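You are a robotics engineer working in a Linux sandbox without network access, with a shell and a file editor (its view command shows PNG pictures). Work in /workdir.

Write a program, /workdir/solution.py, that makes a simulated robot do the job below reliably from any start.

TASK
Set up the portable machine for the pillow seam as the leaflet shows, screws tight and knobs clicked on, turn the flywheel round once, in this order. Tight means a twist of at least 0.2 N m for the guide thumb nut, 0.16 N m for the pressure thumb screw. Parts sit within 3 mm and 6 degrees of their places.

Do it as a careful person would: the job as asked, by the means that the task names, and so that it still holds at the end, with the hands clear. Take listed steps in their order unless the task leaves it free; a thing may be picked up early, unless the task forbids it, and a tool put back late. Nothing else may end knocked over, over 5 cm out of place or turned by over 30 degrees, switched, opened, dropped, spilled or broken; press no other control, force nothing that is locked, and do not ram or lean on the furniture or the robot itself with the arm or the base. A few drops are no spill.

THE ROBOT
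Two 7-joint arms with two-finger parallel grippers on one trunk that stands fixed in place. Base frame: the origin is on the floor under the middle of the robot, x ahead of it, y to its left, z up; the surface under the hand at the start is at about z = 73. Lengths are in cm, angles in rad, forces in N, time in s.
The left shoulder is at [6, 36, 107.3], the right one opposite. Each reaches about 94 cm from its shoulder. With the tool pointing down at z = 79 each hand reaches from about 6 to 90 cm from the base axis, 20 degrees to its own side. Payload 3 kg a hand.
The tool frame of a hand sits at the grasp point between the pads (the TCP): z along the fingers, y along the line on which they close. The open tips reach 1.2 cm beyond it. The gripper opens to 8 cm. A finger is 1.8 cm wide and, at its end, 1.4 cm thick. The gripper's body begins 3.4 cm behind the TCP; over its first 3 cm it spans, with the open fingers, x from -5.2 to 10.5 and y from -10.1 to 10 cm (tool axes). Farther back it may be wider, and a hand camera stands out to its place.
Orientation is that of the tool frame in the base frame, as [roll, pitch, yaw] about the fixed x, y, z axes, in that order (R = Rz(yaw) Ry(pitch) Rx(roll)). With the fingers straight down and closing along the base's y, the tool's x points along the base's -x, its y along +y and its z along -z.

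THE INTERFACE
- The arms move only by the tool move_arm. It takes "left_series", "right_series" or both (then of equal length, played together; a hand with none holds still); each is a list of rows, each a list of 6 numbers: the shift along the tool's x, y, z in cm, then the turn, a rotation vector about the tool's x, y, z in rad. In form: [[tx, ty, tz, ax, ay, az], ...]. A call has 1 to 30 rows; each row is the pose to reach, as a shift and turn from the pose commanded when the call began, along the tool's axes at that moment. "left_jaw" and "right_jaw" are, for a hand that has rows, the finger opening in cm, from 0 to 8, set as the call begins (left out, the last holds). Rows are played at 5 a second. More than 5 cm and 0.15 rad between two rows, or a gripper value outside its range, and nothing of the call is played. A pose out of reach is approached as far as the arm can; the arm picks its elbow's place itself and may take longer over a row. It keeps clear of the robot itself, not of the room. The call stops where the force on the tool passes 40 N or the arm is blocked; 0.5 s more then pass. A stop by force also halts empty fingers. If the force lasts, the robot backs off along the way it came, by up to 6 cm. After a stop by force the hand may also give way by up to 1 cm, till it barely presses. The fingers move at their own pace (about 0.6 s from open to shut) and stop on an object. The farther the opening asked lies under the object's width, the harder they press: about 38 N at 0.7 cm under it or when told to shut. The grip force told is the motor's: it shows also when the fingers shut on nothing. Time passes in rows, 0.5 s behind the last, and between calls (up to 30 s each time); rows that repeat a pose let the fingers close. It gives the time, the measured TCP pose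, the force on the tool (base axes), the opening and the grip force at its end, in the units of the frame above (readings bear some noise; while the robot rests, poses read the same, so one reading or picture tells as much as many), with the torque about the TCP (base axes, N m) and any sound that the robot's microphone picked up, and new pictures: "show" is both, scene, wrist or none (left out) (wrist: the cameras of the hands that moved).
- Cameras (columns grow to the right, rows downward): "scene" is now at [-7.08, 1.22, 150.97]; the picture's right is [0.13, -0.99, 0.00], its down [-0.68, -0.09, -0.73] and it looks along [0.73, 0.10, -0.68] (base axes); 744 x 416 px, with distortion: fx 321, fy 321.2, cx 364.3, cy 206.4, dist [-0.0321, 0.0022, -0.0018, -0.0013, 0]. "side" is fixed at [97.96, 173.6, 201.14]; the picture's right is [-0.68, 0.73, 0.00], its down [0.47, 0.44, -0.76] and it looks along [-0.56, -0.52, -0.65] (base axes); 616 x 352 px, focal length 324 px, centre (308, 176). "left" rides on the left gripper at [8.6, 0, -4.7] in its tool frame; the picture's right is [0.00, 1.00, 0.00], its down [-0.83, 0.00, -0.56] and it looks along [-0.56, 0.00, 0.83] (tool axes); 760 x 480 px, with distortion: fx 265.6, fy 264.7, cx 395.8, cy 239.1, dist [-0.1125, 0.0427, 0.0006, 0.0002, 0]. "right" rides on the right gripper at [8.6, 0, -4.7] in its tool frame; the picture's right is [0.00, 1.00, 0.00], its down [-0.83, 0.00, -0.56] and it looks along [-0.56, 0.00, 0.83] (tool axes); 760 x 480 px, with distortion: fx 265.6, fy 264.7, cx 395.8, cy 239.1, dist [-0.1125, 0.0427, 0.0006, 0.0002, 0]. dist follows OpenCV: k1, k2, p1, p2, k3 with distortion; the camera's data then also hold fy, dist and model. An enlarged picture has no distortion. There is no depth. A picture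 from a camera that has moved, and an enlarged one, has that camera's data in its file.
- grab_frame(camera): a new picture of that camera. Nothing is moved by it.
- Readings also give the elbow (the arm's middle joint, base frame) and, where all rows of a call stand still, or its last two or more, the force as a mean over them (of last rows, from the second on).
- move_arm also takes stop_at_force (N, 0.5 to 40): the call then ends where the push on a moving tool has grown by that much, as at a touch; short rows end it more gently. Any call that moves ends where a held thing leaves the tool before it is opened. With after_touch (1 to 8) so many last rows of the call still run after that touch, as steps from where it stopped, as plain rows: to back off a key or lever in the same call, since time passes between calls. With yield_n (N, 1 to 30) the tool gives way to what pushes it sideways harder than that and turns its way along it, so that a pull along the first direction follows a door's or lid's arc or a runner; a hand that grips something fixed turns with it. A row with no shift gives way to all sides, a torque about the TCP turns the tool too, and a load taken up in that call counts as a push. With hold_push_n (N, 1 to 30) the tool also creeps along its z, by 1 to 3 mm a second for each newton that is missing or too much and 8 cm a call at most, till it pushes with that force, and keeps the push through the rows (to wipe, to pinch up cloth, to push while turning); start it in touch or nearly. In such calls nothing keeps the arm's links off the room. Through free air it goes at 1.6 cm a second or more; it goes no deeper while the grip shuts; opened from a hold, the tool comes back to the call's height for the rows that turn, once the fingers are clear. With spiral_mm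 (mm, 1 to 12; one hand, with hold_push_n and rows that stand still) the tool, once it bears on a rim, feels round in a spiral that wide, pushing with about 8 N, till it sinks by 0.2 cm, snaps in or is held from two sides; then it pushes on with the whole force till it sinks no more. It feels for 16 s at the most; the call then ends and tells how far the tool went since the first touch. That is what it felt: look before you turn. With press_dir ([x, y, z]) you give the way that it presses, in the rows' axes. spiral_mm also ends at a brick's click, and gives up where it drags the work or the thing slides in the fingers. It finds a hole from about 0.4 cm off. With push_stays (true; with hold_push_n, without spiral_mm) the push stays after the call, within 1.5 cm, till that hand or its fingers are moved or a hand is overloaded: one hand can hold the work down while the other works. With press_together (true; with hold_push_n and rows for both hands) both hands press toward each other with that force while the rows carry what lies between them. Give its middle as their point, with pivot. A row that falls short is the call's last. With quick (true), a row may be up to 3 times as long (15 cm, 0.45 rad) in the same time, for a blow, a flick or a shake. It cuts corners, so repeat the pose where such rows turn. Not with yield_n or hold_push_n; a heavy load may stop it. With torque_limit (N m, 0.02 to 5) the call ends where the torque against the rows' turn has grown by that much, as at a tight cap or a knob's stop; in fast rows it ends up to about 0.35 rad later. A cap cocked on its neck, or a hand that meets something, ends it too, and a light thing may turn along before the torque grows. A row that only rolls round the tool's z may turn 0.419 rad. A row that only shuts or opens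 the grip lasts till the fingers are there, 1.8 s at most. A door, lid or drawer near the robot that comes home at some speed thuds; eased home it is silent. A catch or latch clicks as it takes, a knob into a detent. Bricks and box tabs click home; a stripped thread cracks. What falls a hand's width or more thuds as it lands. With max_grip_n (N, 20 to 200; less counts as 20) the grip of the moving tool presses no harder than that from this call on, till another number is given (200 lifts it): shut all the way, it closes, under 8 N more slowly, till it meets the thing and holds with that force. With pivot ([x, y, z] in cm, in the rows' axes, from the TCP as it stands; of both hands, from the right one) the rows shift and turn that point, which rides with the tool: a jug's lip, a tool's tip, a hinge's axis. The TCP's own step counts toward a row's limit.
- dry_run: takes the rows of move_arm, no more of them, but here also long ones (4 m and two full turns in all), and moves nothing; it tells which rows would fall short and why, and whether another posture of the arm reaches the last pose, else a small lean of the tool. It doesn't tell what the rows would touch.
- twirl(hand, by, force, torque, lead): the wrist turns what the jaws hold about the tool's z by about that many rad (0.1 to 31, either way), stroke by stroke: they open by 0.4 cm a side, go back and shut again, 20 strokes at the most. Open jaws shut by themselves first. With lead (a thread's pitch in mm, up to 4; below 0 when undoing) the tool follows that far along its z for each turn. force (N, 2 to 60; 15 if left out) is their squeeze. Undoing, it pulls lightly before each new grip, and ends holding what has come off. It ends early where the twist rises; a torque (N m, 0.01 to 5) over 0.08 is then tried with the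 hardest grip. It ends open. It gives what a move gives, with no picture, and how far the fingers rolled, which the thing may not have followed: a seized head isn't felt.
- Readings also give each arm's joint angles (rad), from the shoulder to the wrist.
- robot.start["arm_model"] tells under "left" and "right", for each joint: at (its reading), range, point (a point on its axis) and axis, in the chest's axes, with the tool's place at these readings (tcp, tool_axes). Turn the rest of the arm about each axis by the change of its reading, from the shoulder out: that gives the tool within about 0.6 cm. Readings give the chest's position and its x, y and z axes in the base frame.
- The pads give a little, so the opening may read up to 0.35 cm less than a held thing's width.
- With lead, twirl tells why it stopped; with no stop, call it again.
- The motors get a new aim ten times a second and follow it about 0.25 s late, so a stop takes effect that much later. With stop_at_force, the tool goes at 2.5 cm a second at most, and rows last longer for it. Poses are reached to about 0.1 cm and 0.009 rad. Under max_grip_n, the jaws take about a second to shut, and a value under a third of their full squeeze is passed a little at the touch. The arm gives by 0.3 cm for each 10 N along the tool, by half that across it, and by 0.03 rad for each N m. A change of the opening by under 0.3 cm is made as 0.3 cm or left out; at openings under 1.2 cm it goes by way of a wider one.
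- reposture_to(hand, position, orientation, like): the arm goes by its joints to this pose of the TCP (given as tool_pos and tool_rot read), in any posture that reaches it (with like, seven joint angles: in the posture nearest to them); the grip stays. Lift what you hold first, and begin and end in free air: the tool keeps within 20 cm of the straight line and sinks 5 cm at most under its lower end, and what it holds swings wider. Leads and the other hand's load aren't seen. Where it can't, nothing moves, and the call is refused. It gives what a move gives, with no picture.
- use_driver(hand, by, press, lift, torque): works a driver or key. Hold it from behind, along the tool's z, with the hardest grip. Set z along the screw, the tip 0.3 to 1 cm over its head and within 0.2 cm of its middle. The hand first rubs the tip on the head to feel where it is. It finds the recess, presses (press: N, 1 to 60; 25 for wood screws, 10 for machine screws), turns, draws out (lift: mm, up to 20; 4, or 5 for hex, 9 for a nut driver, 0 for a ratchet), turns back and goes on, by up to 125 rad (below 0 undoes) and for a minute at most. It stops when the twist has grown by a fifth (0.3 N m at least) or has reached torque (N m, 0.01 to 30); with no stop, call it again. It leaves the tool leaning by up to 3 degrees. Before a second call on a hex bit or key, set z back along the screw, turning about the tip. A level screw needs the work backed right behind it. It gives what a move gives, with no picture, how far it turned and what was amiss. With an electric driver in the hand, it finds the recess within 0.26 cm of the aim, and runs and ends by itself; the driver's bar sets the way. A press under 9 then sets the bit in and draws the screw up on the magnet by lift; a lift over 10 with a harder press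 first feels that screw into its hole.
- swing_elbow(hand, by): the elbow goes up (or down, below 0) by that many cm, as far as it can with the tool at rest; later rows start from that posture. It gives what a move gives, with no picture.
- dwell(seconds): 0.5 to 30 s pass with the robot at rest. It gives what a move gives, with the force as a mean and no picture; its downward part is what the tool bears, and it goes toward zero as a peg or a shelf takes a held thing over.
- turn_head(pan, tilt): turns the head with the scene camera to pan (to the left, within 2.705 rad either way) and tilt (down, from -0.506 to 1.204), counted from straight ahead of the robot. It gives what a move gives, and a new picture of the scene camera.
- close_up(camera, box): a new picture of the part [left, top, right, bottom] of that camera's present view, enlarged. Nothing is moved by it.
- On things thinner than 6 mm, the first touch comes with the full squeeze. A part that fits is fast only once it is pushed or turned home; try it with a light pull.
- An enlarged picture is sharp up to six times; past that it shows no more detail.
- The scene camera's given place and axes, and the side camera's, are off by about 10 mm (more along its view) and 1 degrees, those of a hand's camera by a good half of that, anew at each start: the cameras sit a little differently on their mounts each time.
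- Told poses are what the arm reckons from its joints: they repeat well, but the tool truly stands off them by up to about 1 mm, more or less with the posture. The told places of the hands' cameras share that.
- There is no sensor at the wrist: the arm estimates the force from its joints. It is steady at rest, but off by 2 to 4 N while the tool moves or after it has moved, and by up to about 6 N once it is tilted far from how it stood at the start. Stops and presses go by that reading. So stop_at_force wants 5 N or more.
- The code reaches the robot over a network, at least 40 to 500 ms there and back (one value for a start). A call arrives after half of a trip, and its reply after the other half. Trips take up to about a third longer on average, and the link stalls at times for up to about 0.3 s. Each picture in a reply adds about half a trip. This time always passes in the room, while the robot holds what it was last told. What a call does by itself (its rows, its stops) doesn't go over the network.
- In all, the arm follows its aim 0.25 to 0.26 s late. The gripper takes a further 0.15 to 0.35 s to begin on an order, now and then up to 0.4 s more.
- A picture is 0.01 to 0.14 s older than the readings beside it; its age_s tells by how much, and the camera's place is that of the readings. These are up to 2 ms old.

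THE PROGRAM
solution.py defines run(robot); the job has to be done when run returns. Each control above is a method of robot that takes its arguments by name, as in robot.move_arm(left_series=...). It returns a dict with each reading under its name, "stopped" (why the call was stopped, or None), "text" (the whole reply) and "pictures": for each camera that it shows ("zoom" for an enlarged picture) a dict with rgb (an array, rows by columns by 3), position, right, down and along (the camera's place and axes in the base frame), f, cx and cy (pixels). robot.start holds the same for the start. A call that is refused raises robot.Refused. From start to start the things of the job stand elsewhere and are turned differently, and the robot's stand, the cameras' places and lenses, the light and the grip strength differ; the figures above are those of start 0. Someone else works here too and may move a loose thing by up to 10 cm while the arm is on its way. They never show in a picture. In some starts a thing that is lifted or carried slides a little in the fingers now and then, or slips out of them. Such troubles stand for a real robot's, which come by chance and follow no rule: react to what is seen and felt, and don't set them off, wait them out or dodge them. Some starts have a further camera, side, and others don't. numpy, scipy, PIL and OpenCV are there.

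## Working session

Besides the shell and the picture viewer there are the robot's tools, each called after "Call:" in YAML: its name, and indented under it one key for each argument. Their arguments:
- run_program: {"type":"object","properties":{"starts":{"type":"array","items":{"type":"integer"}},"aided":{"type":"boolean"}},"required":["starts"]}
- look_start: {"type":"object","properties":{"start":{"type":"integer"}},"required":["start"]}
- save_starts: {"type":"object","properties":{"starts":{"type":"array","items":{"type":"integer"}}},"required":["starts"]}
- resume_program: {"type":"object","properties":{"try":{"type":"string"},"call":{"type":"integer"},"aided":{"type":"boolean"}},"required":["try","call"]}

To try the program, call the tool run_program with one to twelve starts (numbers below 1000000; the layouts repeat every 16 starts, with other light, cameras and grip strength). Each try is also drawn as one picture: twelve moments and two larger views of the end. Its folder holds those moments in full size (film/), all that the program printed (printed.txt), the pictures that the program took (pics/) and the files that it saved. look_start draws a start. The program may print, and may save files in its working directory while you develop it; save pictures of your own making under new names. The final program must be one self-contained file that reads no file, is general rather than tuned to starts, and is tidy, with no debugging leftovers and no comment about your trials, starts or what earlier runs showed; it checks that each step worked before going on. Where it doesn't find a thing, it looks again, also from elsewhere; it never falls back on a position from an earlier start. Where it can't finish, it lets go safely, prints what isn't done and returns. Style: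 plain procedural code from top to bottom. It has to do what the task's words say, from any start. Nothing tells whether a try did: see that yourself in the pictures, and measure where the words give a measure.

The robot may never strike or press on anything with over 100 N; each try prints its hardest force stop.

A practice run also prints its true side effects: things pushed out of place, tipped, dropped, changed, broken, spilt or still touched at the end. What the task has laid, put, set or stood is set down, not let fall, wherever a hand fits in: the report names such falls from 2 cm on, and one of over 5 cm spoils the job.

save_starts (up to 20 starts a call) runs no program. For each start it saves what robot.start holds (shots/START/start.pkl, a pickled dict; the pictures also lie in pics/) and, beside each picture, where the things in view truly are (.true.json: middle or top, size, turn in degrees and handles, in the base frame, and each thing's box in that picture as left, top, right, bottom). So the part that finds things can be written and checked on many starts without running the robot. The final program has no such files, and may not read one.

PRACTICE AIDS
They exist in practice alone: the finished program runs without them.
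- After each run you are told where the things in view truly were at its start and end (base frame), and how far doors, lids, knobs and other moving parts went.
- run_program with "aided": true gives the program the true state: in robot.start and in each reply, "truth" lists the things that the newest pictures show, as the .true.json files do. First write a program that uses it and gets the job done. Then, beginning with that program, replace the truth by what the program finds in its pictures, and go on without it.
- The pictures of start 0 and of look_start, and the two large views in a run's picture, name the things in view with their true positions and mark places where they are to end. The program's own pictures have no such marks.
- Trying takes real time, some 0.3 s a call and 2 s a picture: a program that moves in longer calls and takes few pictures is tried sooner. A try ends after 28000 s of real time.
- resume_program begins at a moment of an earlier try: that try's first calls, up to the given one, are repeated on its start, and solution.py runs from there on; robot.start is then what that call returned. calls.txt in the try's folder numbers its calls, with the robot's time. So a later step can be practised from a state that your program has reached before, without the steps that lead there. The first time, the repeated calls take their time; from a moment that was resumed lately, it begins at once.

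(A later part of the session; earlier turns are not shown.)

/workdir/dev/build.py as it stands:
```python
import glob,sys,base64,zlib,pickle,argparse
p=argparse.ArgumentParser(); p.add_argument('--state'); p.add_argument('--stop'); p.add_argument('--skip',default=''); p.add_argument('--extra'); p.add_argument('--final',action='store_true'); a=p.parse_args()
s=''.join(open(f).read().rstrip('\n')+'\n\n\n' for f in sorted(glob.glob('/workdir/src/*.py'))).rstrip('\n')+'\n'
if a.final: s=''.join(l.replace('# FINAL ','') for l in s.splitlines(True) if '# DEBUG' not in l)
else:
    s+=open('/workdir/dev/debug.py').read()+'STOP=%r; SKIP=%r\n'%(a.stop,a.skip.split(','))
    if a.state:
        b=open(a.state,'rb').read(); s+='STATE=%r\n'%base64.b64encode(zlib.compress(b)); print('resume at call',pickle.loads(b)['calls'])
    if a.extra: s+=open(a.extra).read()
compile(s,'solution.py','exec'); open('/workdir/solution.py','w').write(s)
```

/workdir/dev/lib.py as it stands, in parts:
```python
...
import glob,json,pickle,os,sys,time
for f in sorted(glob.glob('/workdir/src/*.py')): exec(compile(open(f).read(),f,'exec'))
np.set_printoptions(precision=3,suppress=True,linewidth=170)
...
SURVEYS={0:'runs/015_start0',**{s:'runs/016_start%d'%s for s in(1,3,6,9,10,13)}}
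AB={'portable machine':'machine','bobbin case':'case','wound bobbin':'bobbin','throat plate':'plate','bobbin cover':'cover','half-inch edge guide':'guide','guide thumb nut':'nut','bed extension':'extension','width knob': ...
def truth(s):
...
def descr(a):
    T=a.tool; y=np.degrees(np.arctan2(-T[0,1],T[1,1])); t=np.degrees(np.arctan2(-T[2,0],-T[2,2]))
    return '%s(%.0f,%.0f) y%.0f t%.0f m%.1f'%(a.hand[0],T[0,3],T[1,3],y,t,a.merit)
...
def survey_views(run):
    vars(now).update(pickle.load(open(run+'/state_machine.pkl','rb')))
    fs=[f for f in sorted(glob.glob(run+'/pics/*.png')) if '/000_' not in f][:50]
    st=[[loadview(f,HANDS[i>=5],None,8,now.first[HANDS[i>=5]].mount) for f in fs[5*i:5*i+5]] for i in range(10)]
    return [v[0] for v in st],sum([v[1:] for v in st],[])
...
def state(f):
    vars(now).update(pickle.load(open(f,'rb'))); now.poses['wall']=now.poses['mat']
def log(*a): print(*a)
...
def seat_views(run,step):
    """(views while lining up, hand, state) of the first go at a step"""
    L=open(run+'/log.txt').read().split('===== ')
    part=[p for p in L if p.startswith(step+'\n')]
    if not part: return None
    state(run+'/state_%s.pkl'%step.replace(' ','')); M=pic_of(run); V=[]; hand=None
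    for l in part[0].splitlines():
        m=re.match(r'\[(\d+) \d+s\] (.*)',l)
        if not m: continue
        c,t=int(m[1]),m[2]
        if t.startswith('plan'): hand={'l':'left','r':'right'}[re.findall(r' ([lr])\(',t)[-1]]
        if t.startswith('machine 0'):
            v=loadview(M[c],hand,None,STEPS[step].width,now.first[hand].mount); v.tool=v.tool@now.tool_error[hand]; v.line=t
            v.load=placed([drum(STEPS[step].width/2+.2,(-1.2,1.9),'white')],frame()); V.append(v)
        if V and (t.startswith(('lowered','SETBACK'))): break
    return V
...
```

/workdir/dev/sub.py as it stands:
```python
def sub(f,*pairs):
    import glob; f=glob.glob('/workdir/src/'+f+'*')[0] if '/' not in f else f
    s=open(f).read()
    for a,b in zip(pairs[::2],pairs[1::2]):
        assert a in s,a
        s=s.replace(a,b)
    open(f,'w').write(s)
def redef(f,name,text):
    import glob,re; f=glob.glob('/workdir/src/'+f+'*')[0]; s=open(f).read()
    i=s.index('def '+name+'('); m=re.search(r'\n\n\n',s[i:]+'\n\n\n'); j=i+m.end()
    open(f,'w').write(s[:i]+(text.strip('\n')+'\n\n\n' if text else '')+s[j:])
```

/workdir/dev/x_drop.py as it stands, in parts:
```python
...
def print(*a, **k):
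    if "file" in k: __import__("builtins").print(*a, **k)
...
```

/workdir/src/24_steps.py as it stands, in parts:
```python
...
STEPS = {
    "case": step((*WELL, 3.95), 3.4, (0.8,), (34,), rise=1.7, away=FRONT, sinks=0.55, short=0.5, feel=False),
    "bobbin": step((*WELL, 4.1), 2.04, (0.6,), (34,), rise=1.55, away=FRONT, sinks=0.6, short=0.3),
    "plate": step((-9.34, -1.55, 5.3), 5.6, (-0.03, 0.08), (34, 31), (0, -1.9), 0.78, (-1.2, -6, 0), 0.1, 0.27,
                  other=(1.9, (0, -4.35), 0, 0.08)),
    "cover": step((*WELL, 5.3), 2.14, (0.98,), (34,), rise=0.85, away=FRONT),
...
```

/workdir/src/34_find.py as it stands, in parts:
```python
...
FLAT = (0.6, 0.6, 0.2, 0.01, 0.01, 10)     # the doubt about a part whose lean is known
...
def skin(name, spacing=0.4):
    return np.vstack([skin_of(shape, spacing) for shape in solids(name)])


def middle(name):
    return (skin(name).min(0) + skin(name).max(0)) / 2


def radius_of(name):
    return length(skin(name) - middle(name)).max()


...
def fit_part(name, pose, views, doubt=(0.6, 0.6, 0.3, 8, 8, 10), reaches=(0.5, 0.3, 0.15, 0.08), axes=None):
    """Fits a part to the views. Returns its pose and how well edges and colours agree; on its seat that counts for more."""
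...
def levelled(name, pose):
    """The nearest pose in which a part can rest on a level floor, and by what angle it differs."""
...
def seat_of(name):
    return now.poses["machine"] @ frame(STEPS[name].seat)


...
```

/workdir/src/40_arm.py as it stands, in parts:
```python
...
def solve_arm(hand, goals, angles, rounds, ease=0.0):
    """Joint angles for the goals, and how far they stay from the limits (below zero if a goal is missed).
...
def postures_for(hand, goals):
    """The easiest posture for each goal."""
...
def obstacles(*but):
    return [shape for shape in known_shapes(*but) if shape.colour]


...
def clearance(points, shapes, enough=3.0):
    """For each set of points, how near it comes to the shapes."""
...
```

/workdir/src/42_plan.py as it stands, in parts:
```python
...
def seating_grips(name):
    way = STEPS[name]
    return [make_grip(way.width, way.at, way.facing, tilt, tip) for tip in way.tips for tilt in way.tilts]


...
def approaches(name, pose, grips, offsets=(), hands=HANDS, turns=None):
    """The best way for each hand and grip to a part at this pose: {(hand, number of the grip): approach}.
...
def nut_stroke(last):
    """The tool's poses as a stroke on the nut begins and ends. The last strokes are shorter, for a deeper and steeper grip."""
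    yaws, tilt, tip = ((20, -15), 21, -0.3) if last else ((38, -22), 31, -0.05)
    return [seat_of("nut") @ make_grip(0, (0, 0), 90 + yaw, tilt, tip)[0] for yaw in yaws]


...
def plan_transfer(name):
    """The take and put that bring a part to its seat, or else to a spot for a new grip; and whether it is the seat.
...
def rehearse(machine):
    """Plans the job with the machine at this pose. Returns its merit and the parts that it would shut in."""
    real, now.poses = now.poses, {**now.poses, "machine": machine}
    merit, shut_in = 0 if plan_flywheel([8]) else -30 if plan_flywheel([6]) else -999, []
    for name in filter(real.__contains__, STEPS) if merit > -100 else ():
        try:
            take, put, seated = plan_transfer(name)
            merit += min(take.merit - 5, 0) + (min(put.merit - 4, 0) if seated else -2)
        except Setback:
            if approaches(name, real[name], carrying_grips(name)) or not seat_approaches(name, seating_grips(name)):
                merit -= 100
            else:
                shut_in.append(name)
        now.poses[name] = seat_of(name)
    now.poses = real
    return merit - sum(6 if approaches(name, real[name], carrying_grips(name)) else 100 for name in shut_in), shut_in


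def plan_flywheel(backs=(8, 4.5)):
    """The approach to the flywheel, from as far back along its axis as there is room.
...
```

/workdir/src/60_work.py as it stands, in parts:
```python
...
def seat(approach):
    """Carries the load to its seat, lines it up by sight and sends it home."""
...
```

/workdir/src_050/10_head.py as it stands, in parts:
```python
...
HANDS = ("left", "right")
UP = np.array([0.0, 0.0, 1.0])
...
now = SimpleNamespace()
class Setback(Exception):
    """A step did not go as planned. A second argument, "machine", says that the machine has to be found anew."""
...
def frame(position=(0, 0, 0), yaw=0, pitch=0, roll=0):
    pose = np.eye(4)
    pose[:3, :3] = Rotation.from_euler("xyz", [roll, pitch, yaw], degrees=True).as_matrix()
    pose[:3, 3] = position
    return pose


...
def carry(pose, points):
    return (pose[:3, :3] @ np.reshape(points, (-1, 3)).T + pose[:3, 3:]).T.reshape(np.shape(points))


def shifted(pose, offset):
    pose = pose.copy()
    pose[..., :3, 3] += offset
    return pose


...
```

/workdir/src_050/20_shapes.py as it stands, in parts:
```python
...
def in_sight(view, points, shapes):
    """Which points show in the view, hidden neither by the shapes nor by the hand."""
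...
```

```bash
cd /workdir; cat > /tmp/e.py <<'E'
exec(open('dev/sub.py').read())
redef('42','reaches_strokes','''
def reaches_strokes(hand):
    goals = np.array([*nut_stroke(False), *nut_stroke(True)])
    return solve_arm(hand, goals, postures_for(hand, goals), 1)[1].min() > 0.1
''')
redef('42','seat_approaches','''
def seat_approaches(name, grips, height=0.0):
    """The ways to a part this high over its seat. The nut needs room for a first stroke, and a hand that reaches the others."""
    way = STEPS[name]
    lifted = (way.rise - way.sinks) * UP
    hands, turns = (list(filter(reaches_strokes, HANDS)), (0, 15, 30)) if name == "nut" else (HANDS, None)
    return approaches(name, shifted(seat_of(name), (way.sinks + height) * UP), grips,
                      (lifted, lifted + now.poses["machine"][:3, :3] @ way.away), hands, turns)
''')
E
python3 /tmp/e.py; cat > /tmp/r.py <<'E'
exec(open('dev/lib.py').read())
for run in sorted(glob.glob('runs/049_*')+glob.glob('runs/050_*')):
    f=run+'/state_nut.pkl'
    if not os.path.exists(f): continue
    state(f); now.failed=[]
    goals=np.array([*nut_stroke(False),*nut_stroke(True)])
    print(run[5:],[solve_arm(h,goals,postures_for(h,goals),1)[1].min().round(2) for h in HANDS],[k[0] for k in seat_approaches('nut',seating_grips('nut'))],re.findall(r'plan nut (\w)',open(run+'/log.txt').read()))
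E
python3 /tmp/r.py | sed 's/np.float64//g'
```

```text
049_start177 [(0.45), (0.33)] ['left', 'right'] ['l']
049_start186 [(0.32), (0.42)] ['left', 'right'] ['l']
049_start187 [(0.42), (0.7)] ['left', 'right'] ['l']
049_start188 [(0.41), (-1.0)] ['left'] ['l']
049_start189 [(0.33), (0.44)] ['left', 'right'] ['r']
049_start191 [(0.43), (0.61)] ['left', 'right'] ['l']
049_start192 [(0.4), (-1.0)] ['left'] ['l']
049_start193 [(0.39), (0.35)] ['left', 'right'] ['l']
049_start194 [(0.39), (0.44)] ['left', 'right'] ['l']
049_start195 [(0.32), (0.45)] ['left', 'right'] ['l']
049_start196 [(0.41), (0.33)] ['left', 'right'] ['l']
050_start190 [(0.25), (0.55)] ['left', 'right'] ['l']
050_start197 [(0.49), (0.65)] ['left', 'right'] ['l', 'l']
050_start198 [(0.31), (0.42)] ['left', 'right'] ['l']
050_start199 [(0.39), (0.64)] ['left', 'right'] ['l']
050_start201 [(0.48), (0.57)] ['left', 'right'] ['l']
050_start202 [(0.32), (0.42)] ['left', 'right'] ['l']
050_start203 [(0.38), (0.6)] ['left', 'right'] ['l']
050_start204 [(0.41), (-1.0)] ['left'] ['l', 'r', 'r', 'r']
050_start205 [(0.32), (0.34)] ['left', 'right'] ['r']
050_start206 [(0.24), (0.56)] ['left', 'right'] ['l']
```

```bash
cd /workdir; cat > /tmp/e.py <<'E'
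exec(open('dev/sub.py').read())
redef('34','fit_resting','''
def fit_resting(name, pose, views):
    """Fits a part that lies about. It is taken to lie level unless it clearly leans, which shows better on a large one."""
    free = fit_part(name, pose, views)
    level, angle = levelled(name, free[0])
    if angle > 20:
        return free
    level = fit_part(name, level, views, FLAT)
    propped = angle > 4.5 and clearance(carry(free[0], skin(name))[None], obstacles(name))[0] < 0.8
    return free if propped and free[1] > level[1] + 0.08 * (radius_of(name) < 5) else level
''')
E
python3 /tmp/e.py; nproc; cat > /tmp/r.py <<'E'
import sys
src=open('dev/lib.py').read().replace('/workdir/src/*.py','/workdir/%s/*.py'%sys.argv[1]); exec(src)
for run in sorted(glob.glob('runs/049_*')+glob.glob('runs/050_*')):
  for step in ('plate','pin','felt','extension','flywheel'):
    f=run+'/state_%s.pkl'%step
    if not os.path.exists(f): continue
    state(f); now.failed=[]
    try:
        if step=='flywheel': print(run[5:],step,descr(plan_flywheel()))
        else: t,p,d=plan_transfer(step); print(run[5:],step,descr(t),descr(p),d)
    except Exception as e: print(run[5:],step,'FAIL',e)
E
(python3 /tmp/r.py src > /tmp/new.txt &  python3 /tmp/r.py src_050 > /tmp/old.txt; wait); diff <(sed -E 's/ m-?[0-9.]+//g' /tmp/old.txt) <(sed -E 's/ m-?[0-9.]+//g' /tmp/new.txt) | grep '^[<>]' | head -40; grep -c FAIL /tmp/new.txt /tmp/old.txt; wc -l /tmp/new.txt
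```

```text
2
< 049_start188 pin r(64,-19) y4 t-43 r(59,16) y-13 t56 False
> 049_start188 pin r(63,-19) y-176 t24 r(59,16) y167 t-75 False
< 049_start189 pin r(42,-42) y-10 t-0 r(49,-15) y57 t-0 False
> 049_start189 pin r(42,-42) y-10 t-0 r(49,-15) y-33 t-0 False
/tmp/new.txt:0
/tmp/old.txt:0
107 /tmp/new.txt
```

```bash
cd /workdir; cat > /tmp/r.py <<'E'
exec(open('dev/lib.py').read())
for run in sorted(glob.glob('runs/050_*')):
  if not os.path.exists(run+'/state_machine.pkl'): continue
  wide,tiles=survey_views(run); out=[]
  for n in STEPS:
    old=now.poses.get(n)
    if old is None: out.append(n+' none'); continue
    near=[v for v in tiles if in_sight(v,carry(old,[middle(n)]),[])[0]]
    p,s=fit_resting(n,old,near); a=levelled(n,p)[1]; b=levelled(n,old)[1]
    if a>1 or b>1 or n in('plate','extension'): out.append('%s %.2f %.0f/%.0f'%(n,s,a,b))
  print(run[5:],out)
E
python3 /tmp/r.py
```

```text
050_start190 ['plate 0.89 0/0', 'extension 0.90 0/0']
050_start196 ['plate 0.83 0/0', 'extension 0.80 0/0']
050_start197 ['plate 0.82 0/0', 'extension 0.82 0/0']
050_start198 ['plate 0.86 0/0', 'extension 0.92 0/0', 'pin 0.83 17/17']
050_start199 ['plate 0.86 0/0', 'extension 0.81 0/0']
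050_start200 ['plate 0.79 0/0', 'extension 0.85 0/0']
050_start201 ['plate 0.80 0/0', 'extension 0.89 0/0']
050_start202 ['plate 0.85 0/0', 'extension 0.81 0/0']
050_start203 ['plate 0.90 0/0', 'extension 0.92 0/0']
050_start204 ['plate 0.88 0/0', 'extension 0.86 0/0']
050_start205 ['plate 0.76 0/0', 'extension 0.80 0/0']
050_start206 ['plate 0.93 0/0', 'extension 0.87 0/0']
```

```bash
cd /workdir; cat > /tmp/x.py <<'E'

_mount = mount; ONCE = [1]
def mount(name):
    if ONCE:
        ONCE.pop(); now.handled.add(name); now.poses[name] = frame((60.8, 26.6, 84)); raise Setback("test")
    _mount(name)
E
python3 dev/build.py --state runs/050_start196/state_plate.pkl --stop guide --extra /tmp/x.py
```

```text
resume at call 163
```

Call:
resume_program:
  try: "050_start196"
  call: 181
  aided: true

```text
start 196: the program ran to its end; ended at 484 s after 101 calls; force stops 0; side effects: none; picture: runs/051_start196/film.png
truly, at the start (base frame, cm): portable machine middle [65.3, 13.9, 84.2], turned 44.0 degrees; bobbin case middle [51.8, 38.0, 74.4], turned -90.0 degrees; wound bobbin middle [52.8, 43.2, 74.3], turned 88.0 degrees; throat plate middle [61.3, 38.5, 74.7], turned -90.0 degrees; bobbin cover middle [51.8, 49.7, 74.5], turned -90.0 degrees; half-inch edge guide middle [72.6, 39.0, 74.3], turned -90.0 degrees; bed extension middle [69.2, 49.0, 75.6], turned -90.0 degrees; spool felt middle [66.8, -18.5, 74.7], turned -90.0 degrees; top spool middle [59.6, -24.2, 75.9], turned 138.0 degrees; spare bobbin middle [49.1, -27.1, 74.3], turned -165.0 degrees; guide thumb nut middle [57.2, 46.9, 74.4], turned 113.0 degrees; pressure thumb screw middle [80.9, -8.7, 73.8], turned -27.0 degrees; tension knob middle [53.2, -21.8, 74.5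], turned -146.0 degrees; width knob middle [81.4, -26.4, 73.8], turned -113.0 degrees; spool holder pin middle [66.6, -22.9, 74.5], turned 117.0 degrees; spool cap middle [59.1, -16.4, 74.3], turned 105.0 degrees
truly, at the end (base frame, cm): portable machine middle [66.4, 11.9, 84.2], turned -110.0 degrees; bobbin case middle [66.5, 21.8, 77.5], turned -155.0 degrees; wound bobbin middle [66.4, 21.7, 77.6], turned 83.0 degrees; throat plate middle [68.1, 21.3, 78.4], turned -110.0 degrees; bobbin cover middle [66.5, 21.9, 79.0], turned -111.0 degrees; half-inch edge guide middle [72.6, 39.0, 74.3], turned -90.0 degrees; bed extension middle [69.2, 49.0, 75.6], turned -90.0 degrees; spool felt middle [66.8, -18.5, 74.7], turned -90.0 degrees; top spool middle [59.6, -24.2, 75.9], turned 138.0 degrees; spare bobbin middle [49.1, -27.1, 74.3], turned -165.0 degrees; guide thumb nut middle [57.2, 46.9, 74.4], turned 113.0 degrees; pressure thumb screw middle [80.9, -8.7, 73.8], turned -27.0 degrees; tension knob middle [53.2, -21.8, 74.5], turned -146.0 degrees; width knob middle [81.4, -26.4, 73.8], turned -113.0 degrees; spool holder pin middle [66.6, -22.9, 74.5], turned 117.0 degrees; spool cap middle [59.1, -16.4, 74.3], turned 105.0 degrees
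plate: test
```

```bash
cd /workdir; grep -v -E "machine 0|posture|route" runs/051_start196/log.txt | sed -E 's/  +/ /g' | cut -c1-140 | head -28
```

```text
[163 297s] ===== plate
[163 297s] SETBACK test
[179 309s] found plate 0.92 ERR [-0.01 -0.17 0.08] tilt 9/8
[179 309s] plan plate l(57,30) y-89 t3 m7.0 l(54,67) y-110 t0 m7.8 False
[182 333s] seen 0.97 [0.08 0.02 0. ] ERR [ 0.06 -0.15 0.08] tilt 9/8
[184 337s] seen 0.95 [0. 0. 0.] ERR [ 0.07 -0.15 0.08] tilt 9/8
[186 341s] seen 0.93 [ 0. -0. -0.] ERR [ 0.07 -0.15 0.08] tilt 9/8
[190 349s] gripped 1.79 1.9
[192 350s] in hand 0.80 0.85 [ 0.02 -0.02 0.86] ERR [ 0.07 -0.14 0.05] tilt 8/9
[195 357s] in hand 0.86 0.85 [ 0.01 -0. -0.01] ERR [ 0.16 -0.04 0.14] tilt 1/1
[197 362s] lowered [-0.12 0.05 -0.03] [0.7, 0.5, 1.4] ERR [-0.02 -0.05 0.04] tilt 0/0
[198 364s] plan plate l(56,67) y-20 t31 m5.0 l(66,22) y-20 t31 m1.9 True
[203 375s] seen 0.82 [ 0.06 0.04 -0.1 ] ERR [ 0.16 -0.06 0.06] tilt 0/0
[205 379s] seen 0.85 [-0.02 0.01 0.04] ERR [ 0.14 -0.06 0.1 ] tilt 0/0
[207 383s] seen 0.85 [-0.01 0. 0.01] ERR [ 0.13 -0.05 0.11] tilt 0/0
[212 393s] gripped 5.5 5.6
[214 395s] in hand 0.96 0.96 [-0.02 -0.03 0.34] ERR [ 0.06 -0.13 0.08] tilt 0/1
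[218 403s] in hand 0.93 0.92 [0.01 0.02 0.11] ERR [ 0.11 -0.11 0.01] tilt 1/0
[220 406s] in hand 0.97 0.97 [-0. -0.01 -0.23] ERR [ 0.05 -0.13 0.04] tilt 0/1
[222 412s] in hand 0.96 0.96 [-0. -0. 0.02] ERR [ 0.08 -0.1 0.01] tilt 0/0
[226 419s] lowered [-0.02 0.04 -0.04] [-1.0, -0.3, 0.6] ERR [ 0.05 -0.11 0.06] tilt 0/0
[231 426s] SEATED plate 0.88 [-0.08 -0.09 0.04 -0.15 -0.03 -0.12] true [-0.04 -0.16 -0.15] yaw 0 tilt 0
[231 426s] ===== cover
[232 430s] plan cover l(52,50) y-0 t34 m5.4 l(66,22) y-20 t34 m3.9 True
[235 434s] seen 0.82 [ 0.12 0.01 -0.11] ERR [ 0.16 -0.08 -0.13] tilt 0/0
[237 438s] seen 0.84 [-0. -0. -0.11] ERR [ 0.16 -0.08 -0.07] tilt 0/0
[239 442s] seen 0.89 [-0.1 -0.01 -0.04] ERR [ 0.06 -0.08 0.01] tilt 0/0
[244 452s] gripped 2.11 2.14
```

```bash
cd /workdir; python3 dev/build.py --final; awk 'length>130{print FILENAME": "FNR" "length}' solution.py; grep -n -E "log\(|keep\(|DEBUG|FINAL|TRUTH|truth|open\(|pickle" solution.py | head; python3 -m pyflakes solution.py 2>&1 | head; cat > dev/unused.py <<'E'
import ast,re,builtins
s=open('/workdir/solution.py').read(); t=ast.parse(s)
top=[n.name for n in t.body if isinstance(n,(ast.FunctionDef,ast.ClassDef))]+[x.id for n in t.body if isinstance(n,ast.Assign) for x in ast.walk(n.targets[0]) if isinstance(x,ast.Name)]+[a.asname or a.name for n in t.body if isinstance(n,(ast.Import,ast.ImportFrom)) for a in n.names]
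loads={x.id for x in ast.walk(t) if isinstance(x,ast.Name) and isinstance(x.ctx,ast.Load)}
print('unused',[n for n in top if n not in loads and n!='run'])
stores={x.id for x in ast.walk(t) if isinstance(x,ast.Name) and not isinstance(x.ctx,ast.Load)}|{x.arg for x in ast.walk(t) if isinstance(x,ast.arg)}|{x.name for x in ast.walk(t) if isinstance(x,(ast.FunctionDef,ast.ExceptHandler))}
print('undefined',loads-stores-set(top)-set(dir(builtins)))
for f in t.body:
    if isinstance(f,ast.FunctionDef) and f.name!='step':
        L={x.id for x in ast.walk(f) if isinstance(x,ast.Name) and isinstance(x.ctx,ast.Load)}
        u={x.id for x in ast.walk(f) if isinstance(x,ast.Name) and isinstance(x.ctx,ast.Store)}|{a.arg for a in f.args.args}
        if u-L-{'_'}: print(f.name,u-L-{'_'})
print(len(s.splitlines()),'lines')
E
python3 dev/unused.py; cp solution.py final_b.py
```

```text
559:    red, green, blue = np.log(sample(view.image, project(view, points)).T.astype(np.float32) + 12)
561:    glare = np.minimum(green, blue + 0.1) > np.log(255)
2098:def bring_into_open(name):
2145:        bring_into_open(name)
python3.13: No module named pyflakes
unused []
undefined set()
2226 lines
```

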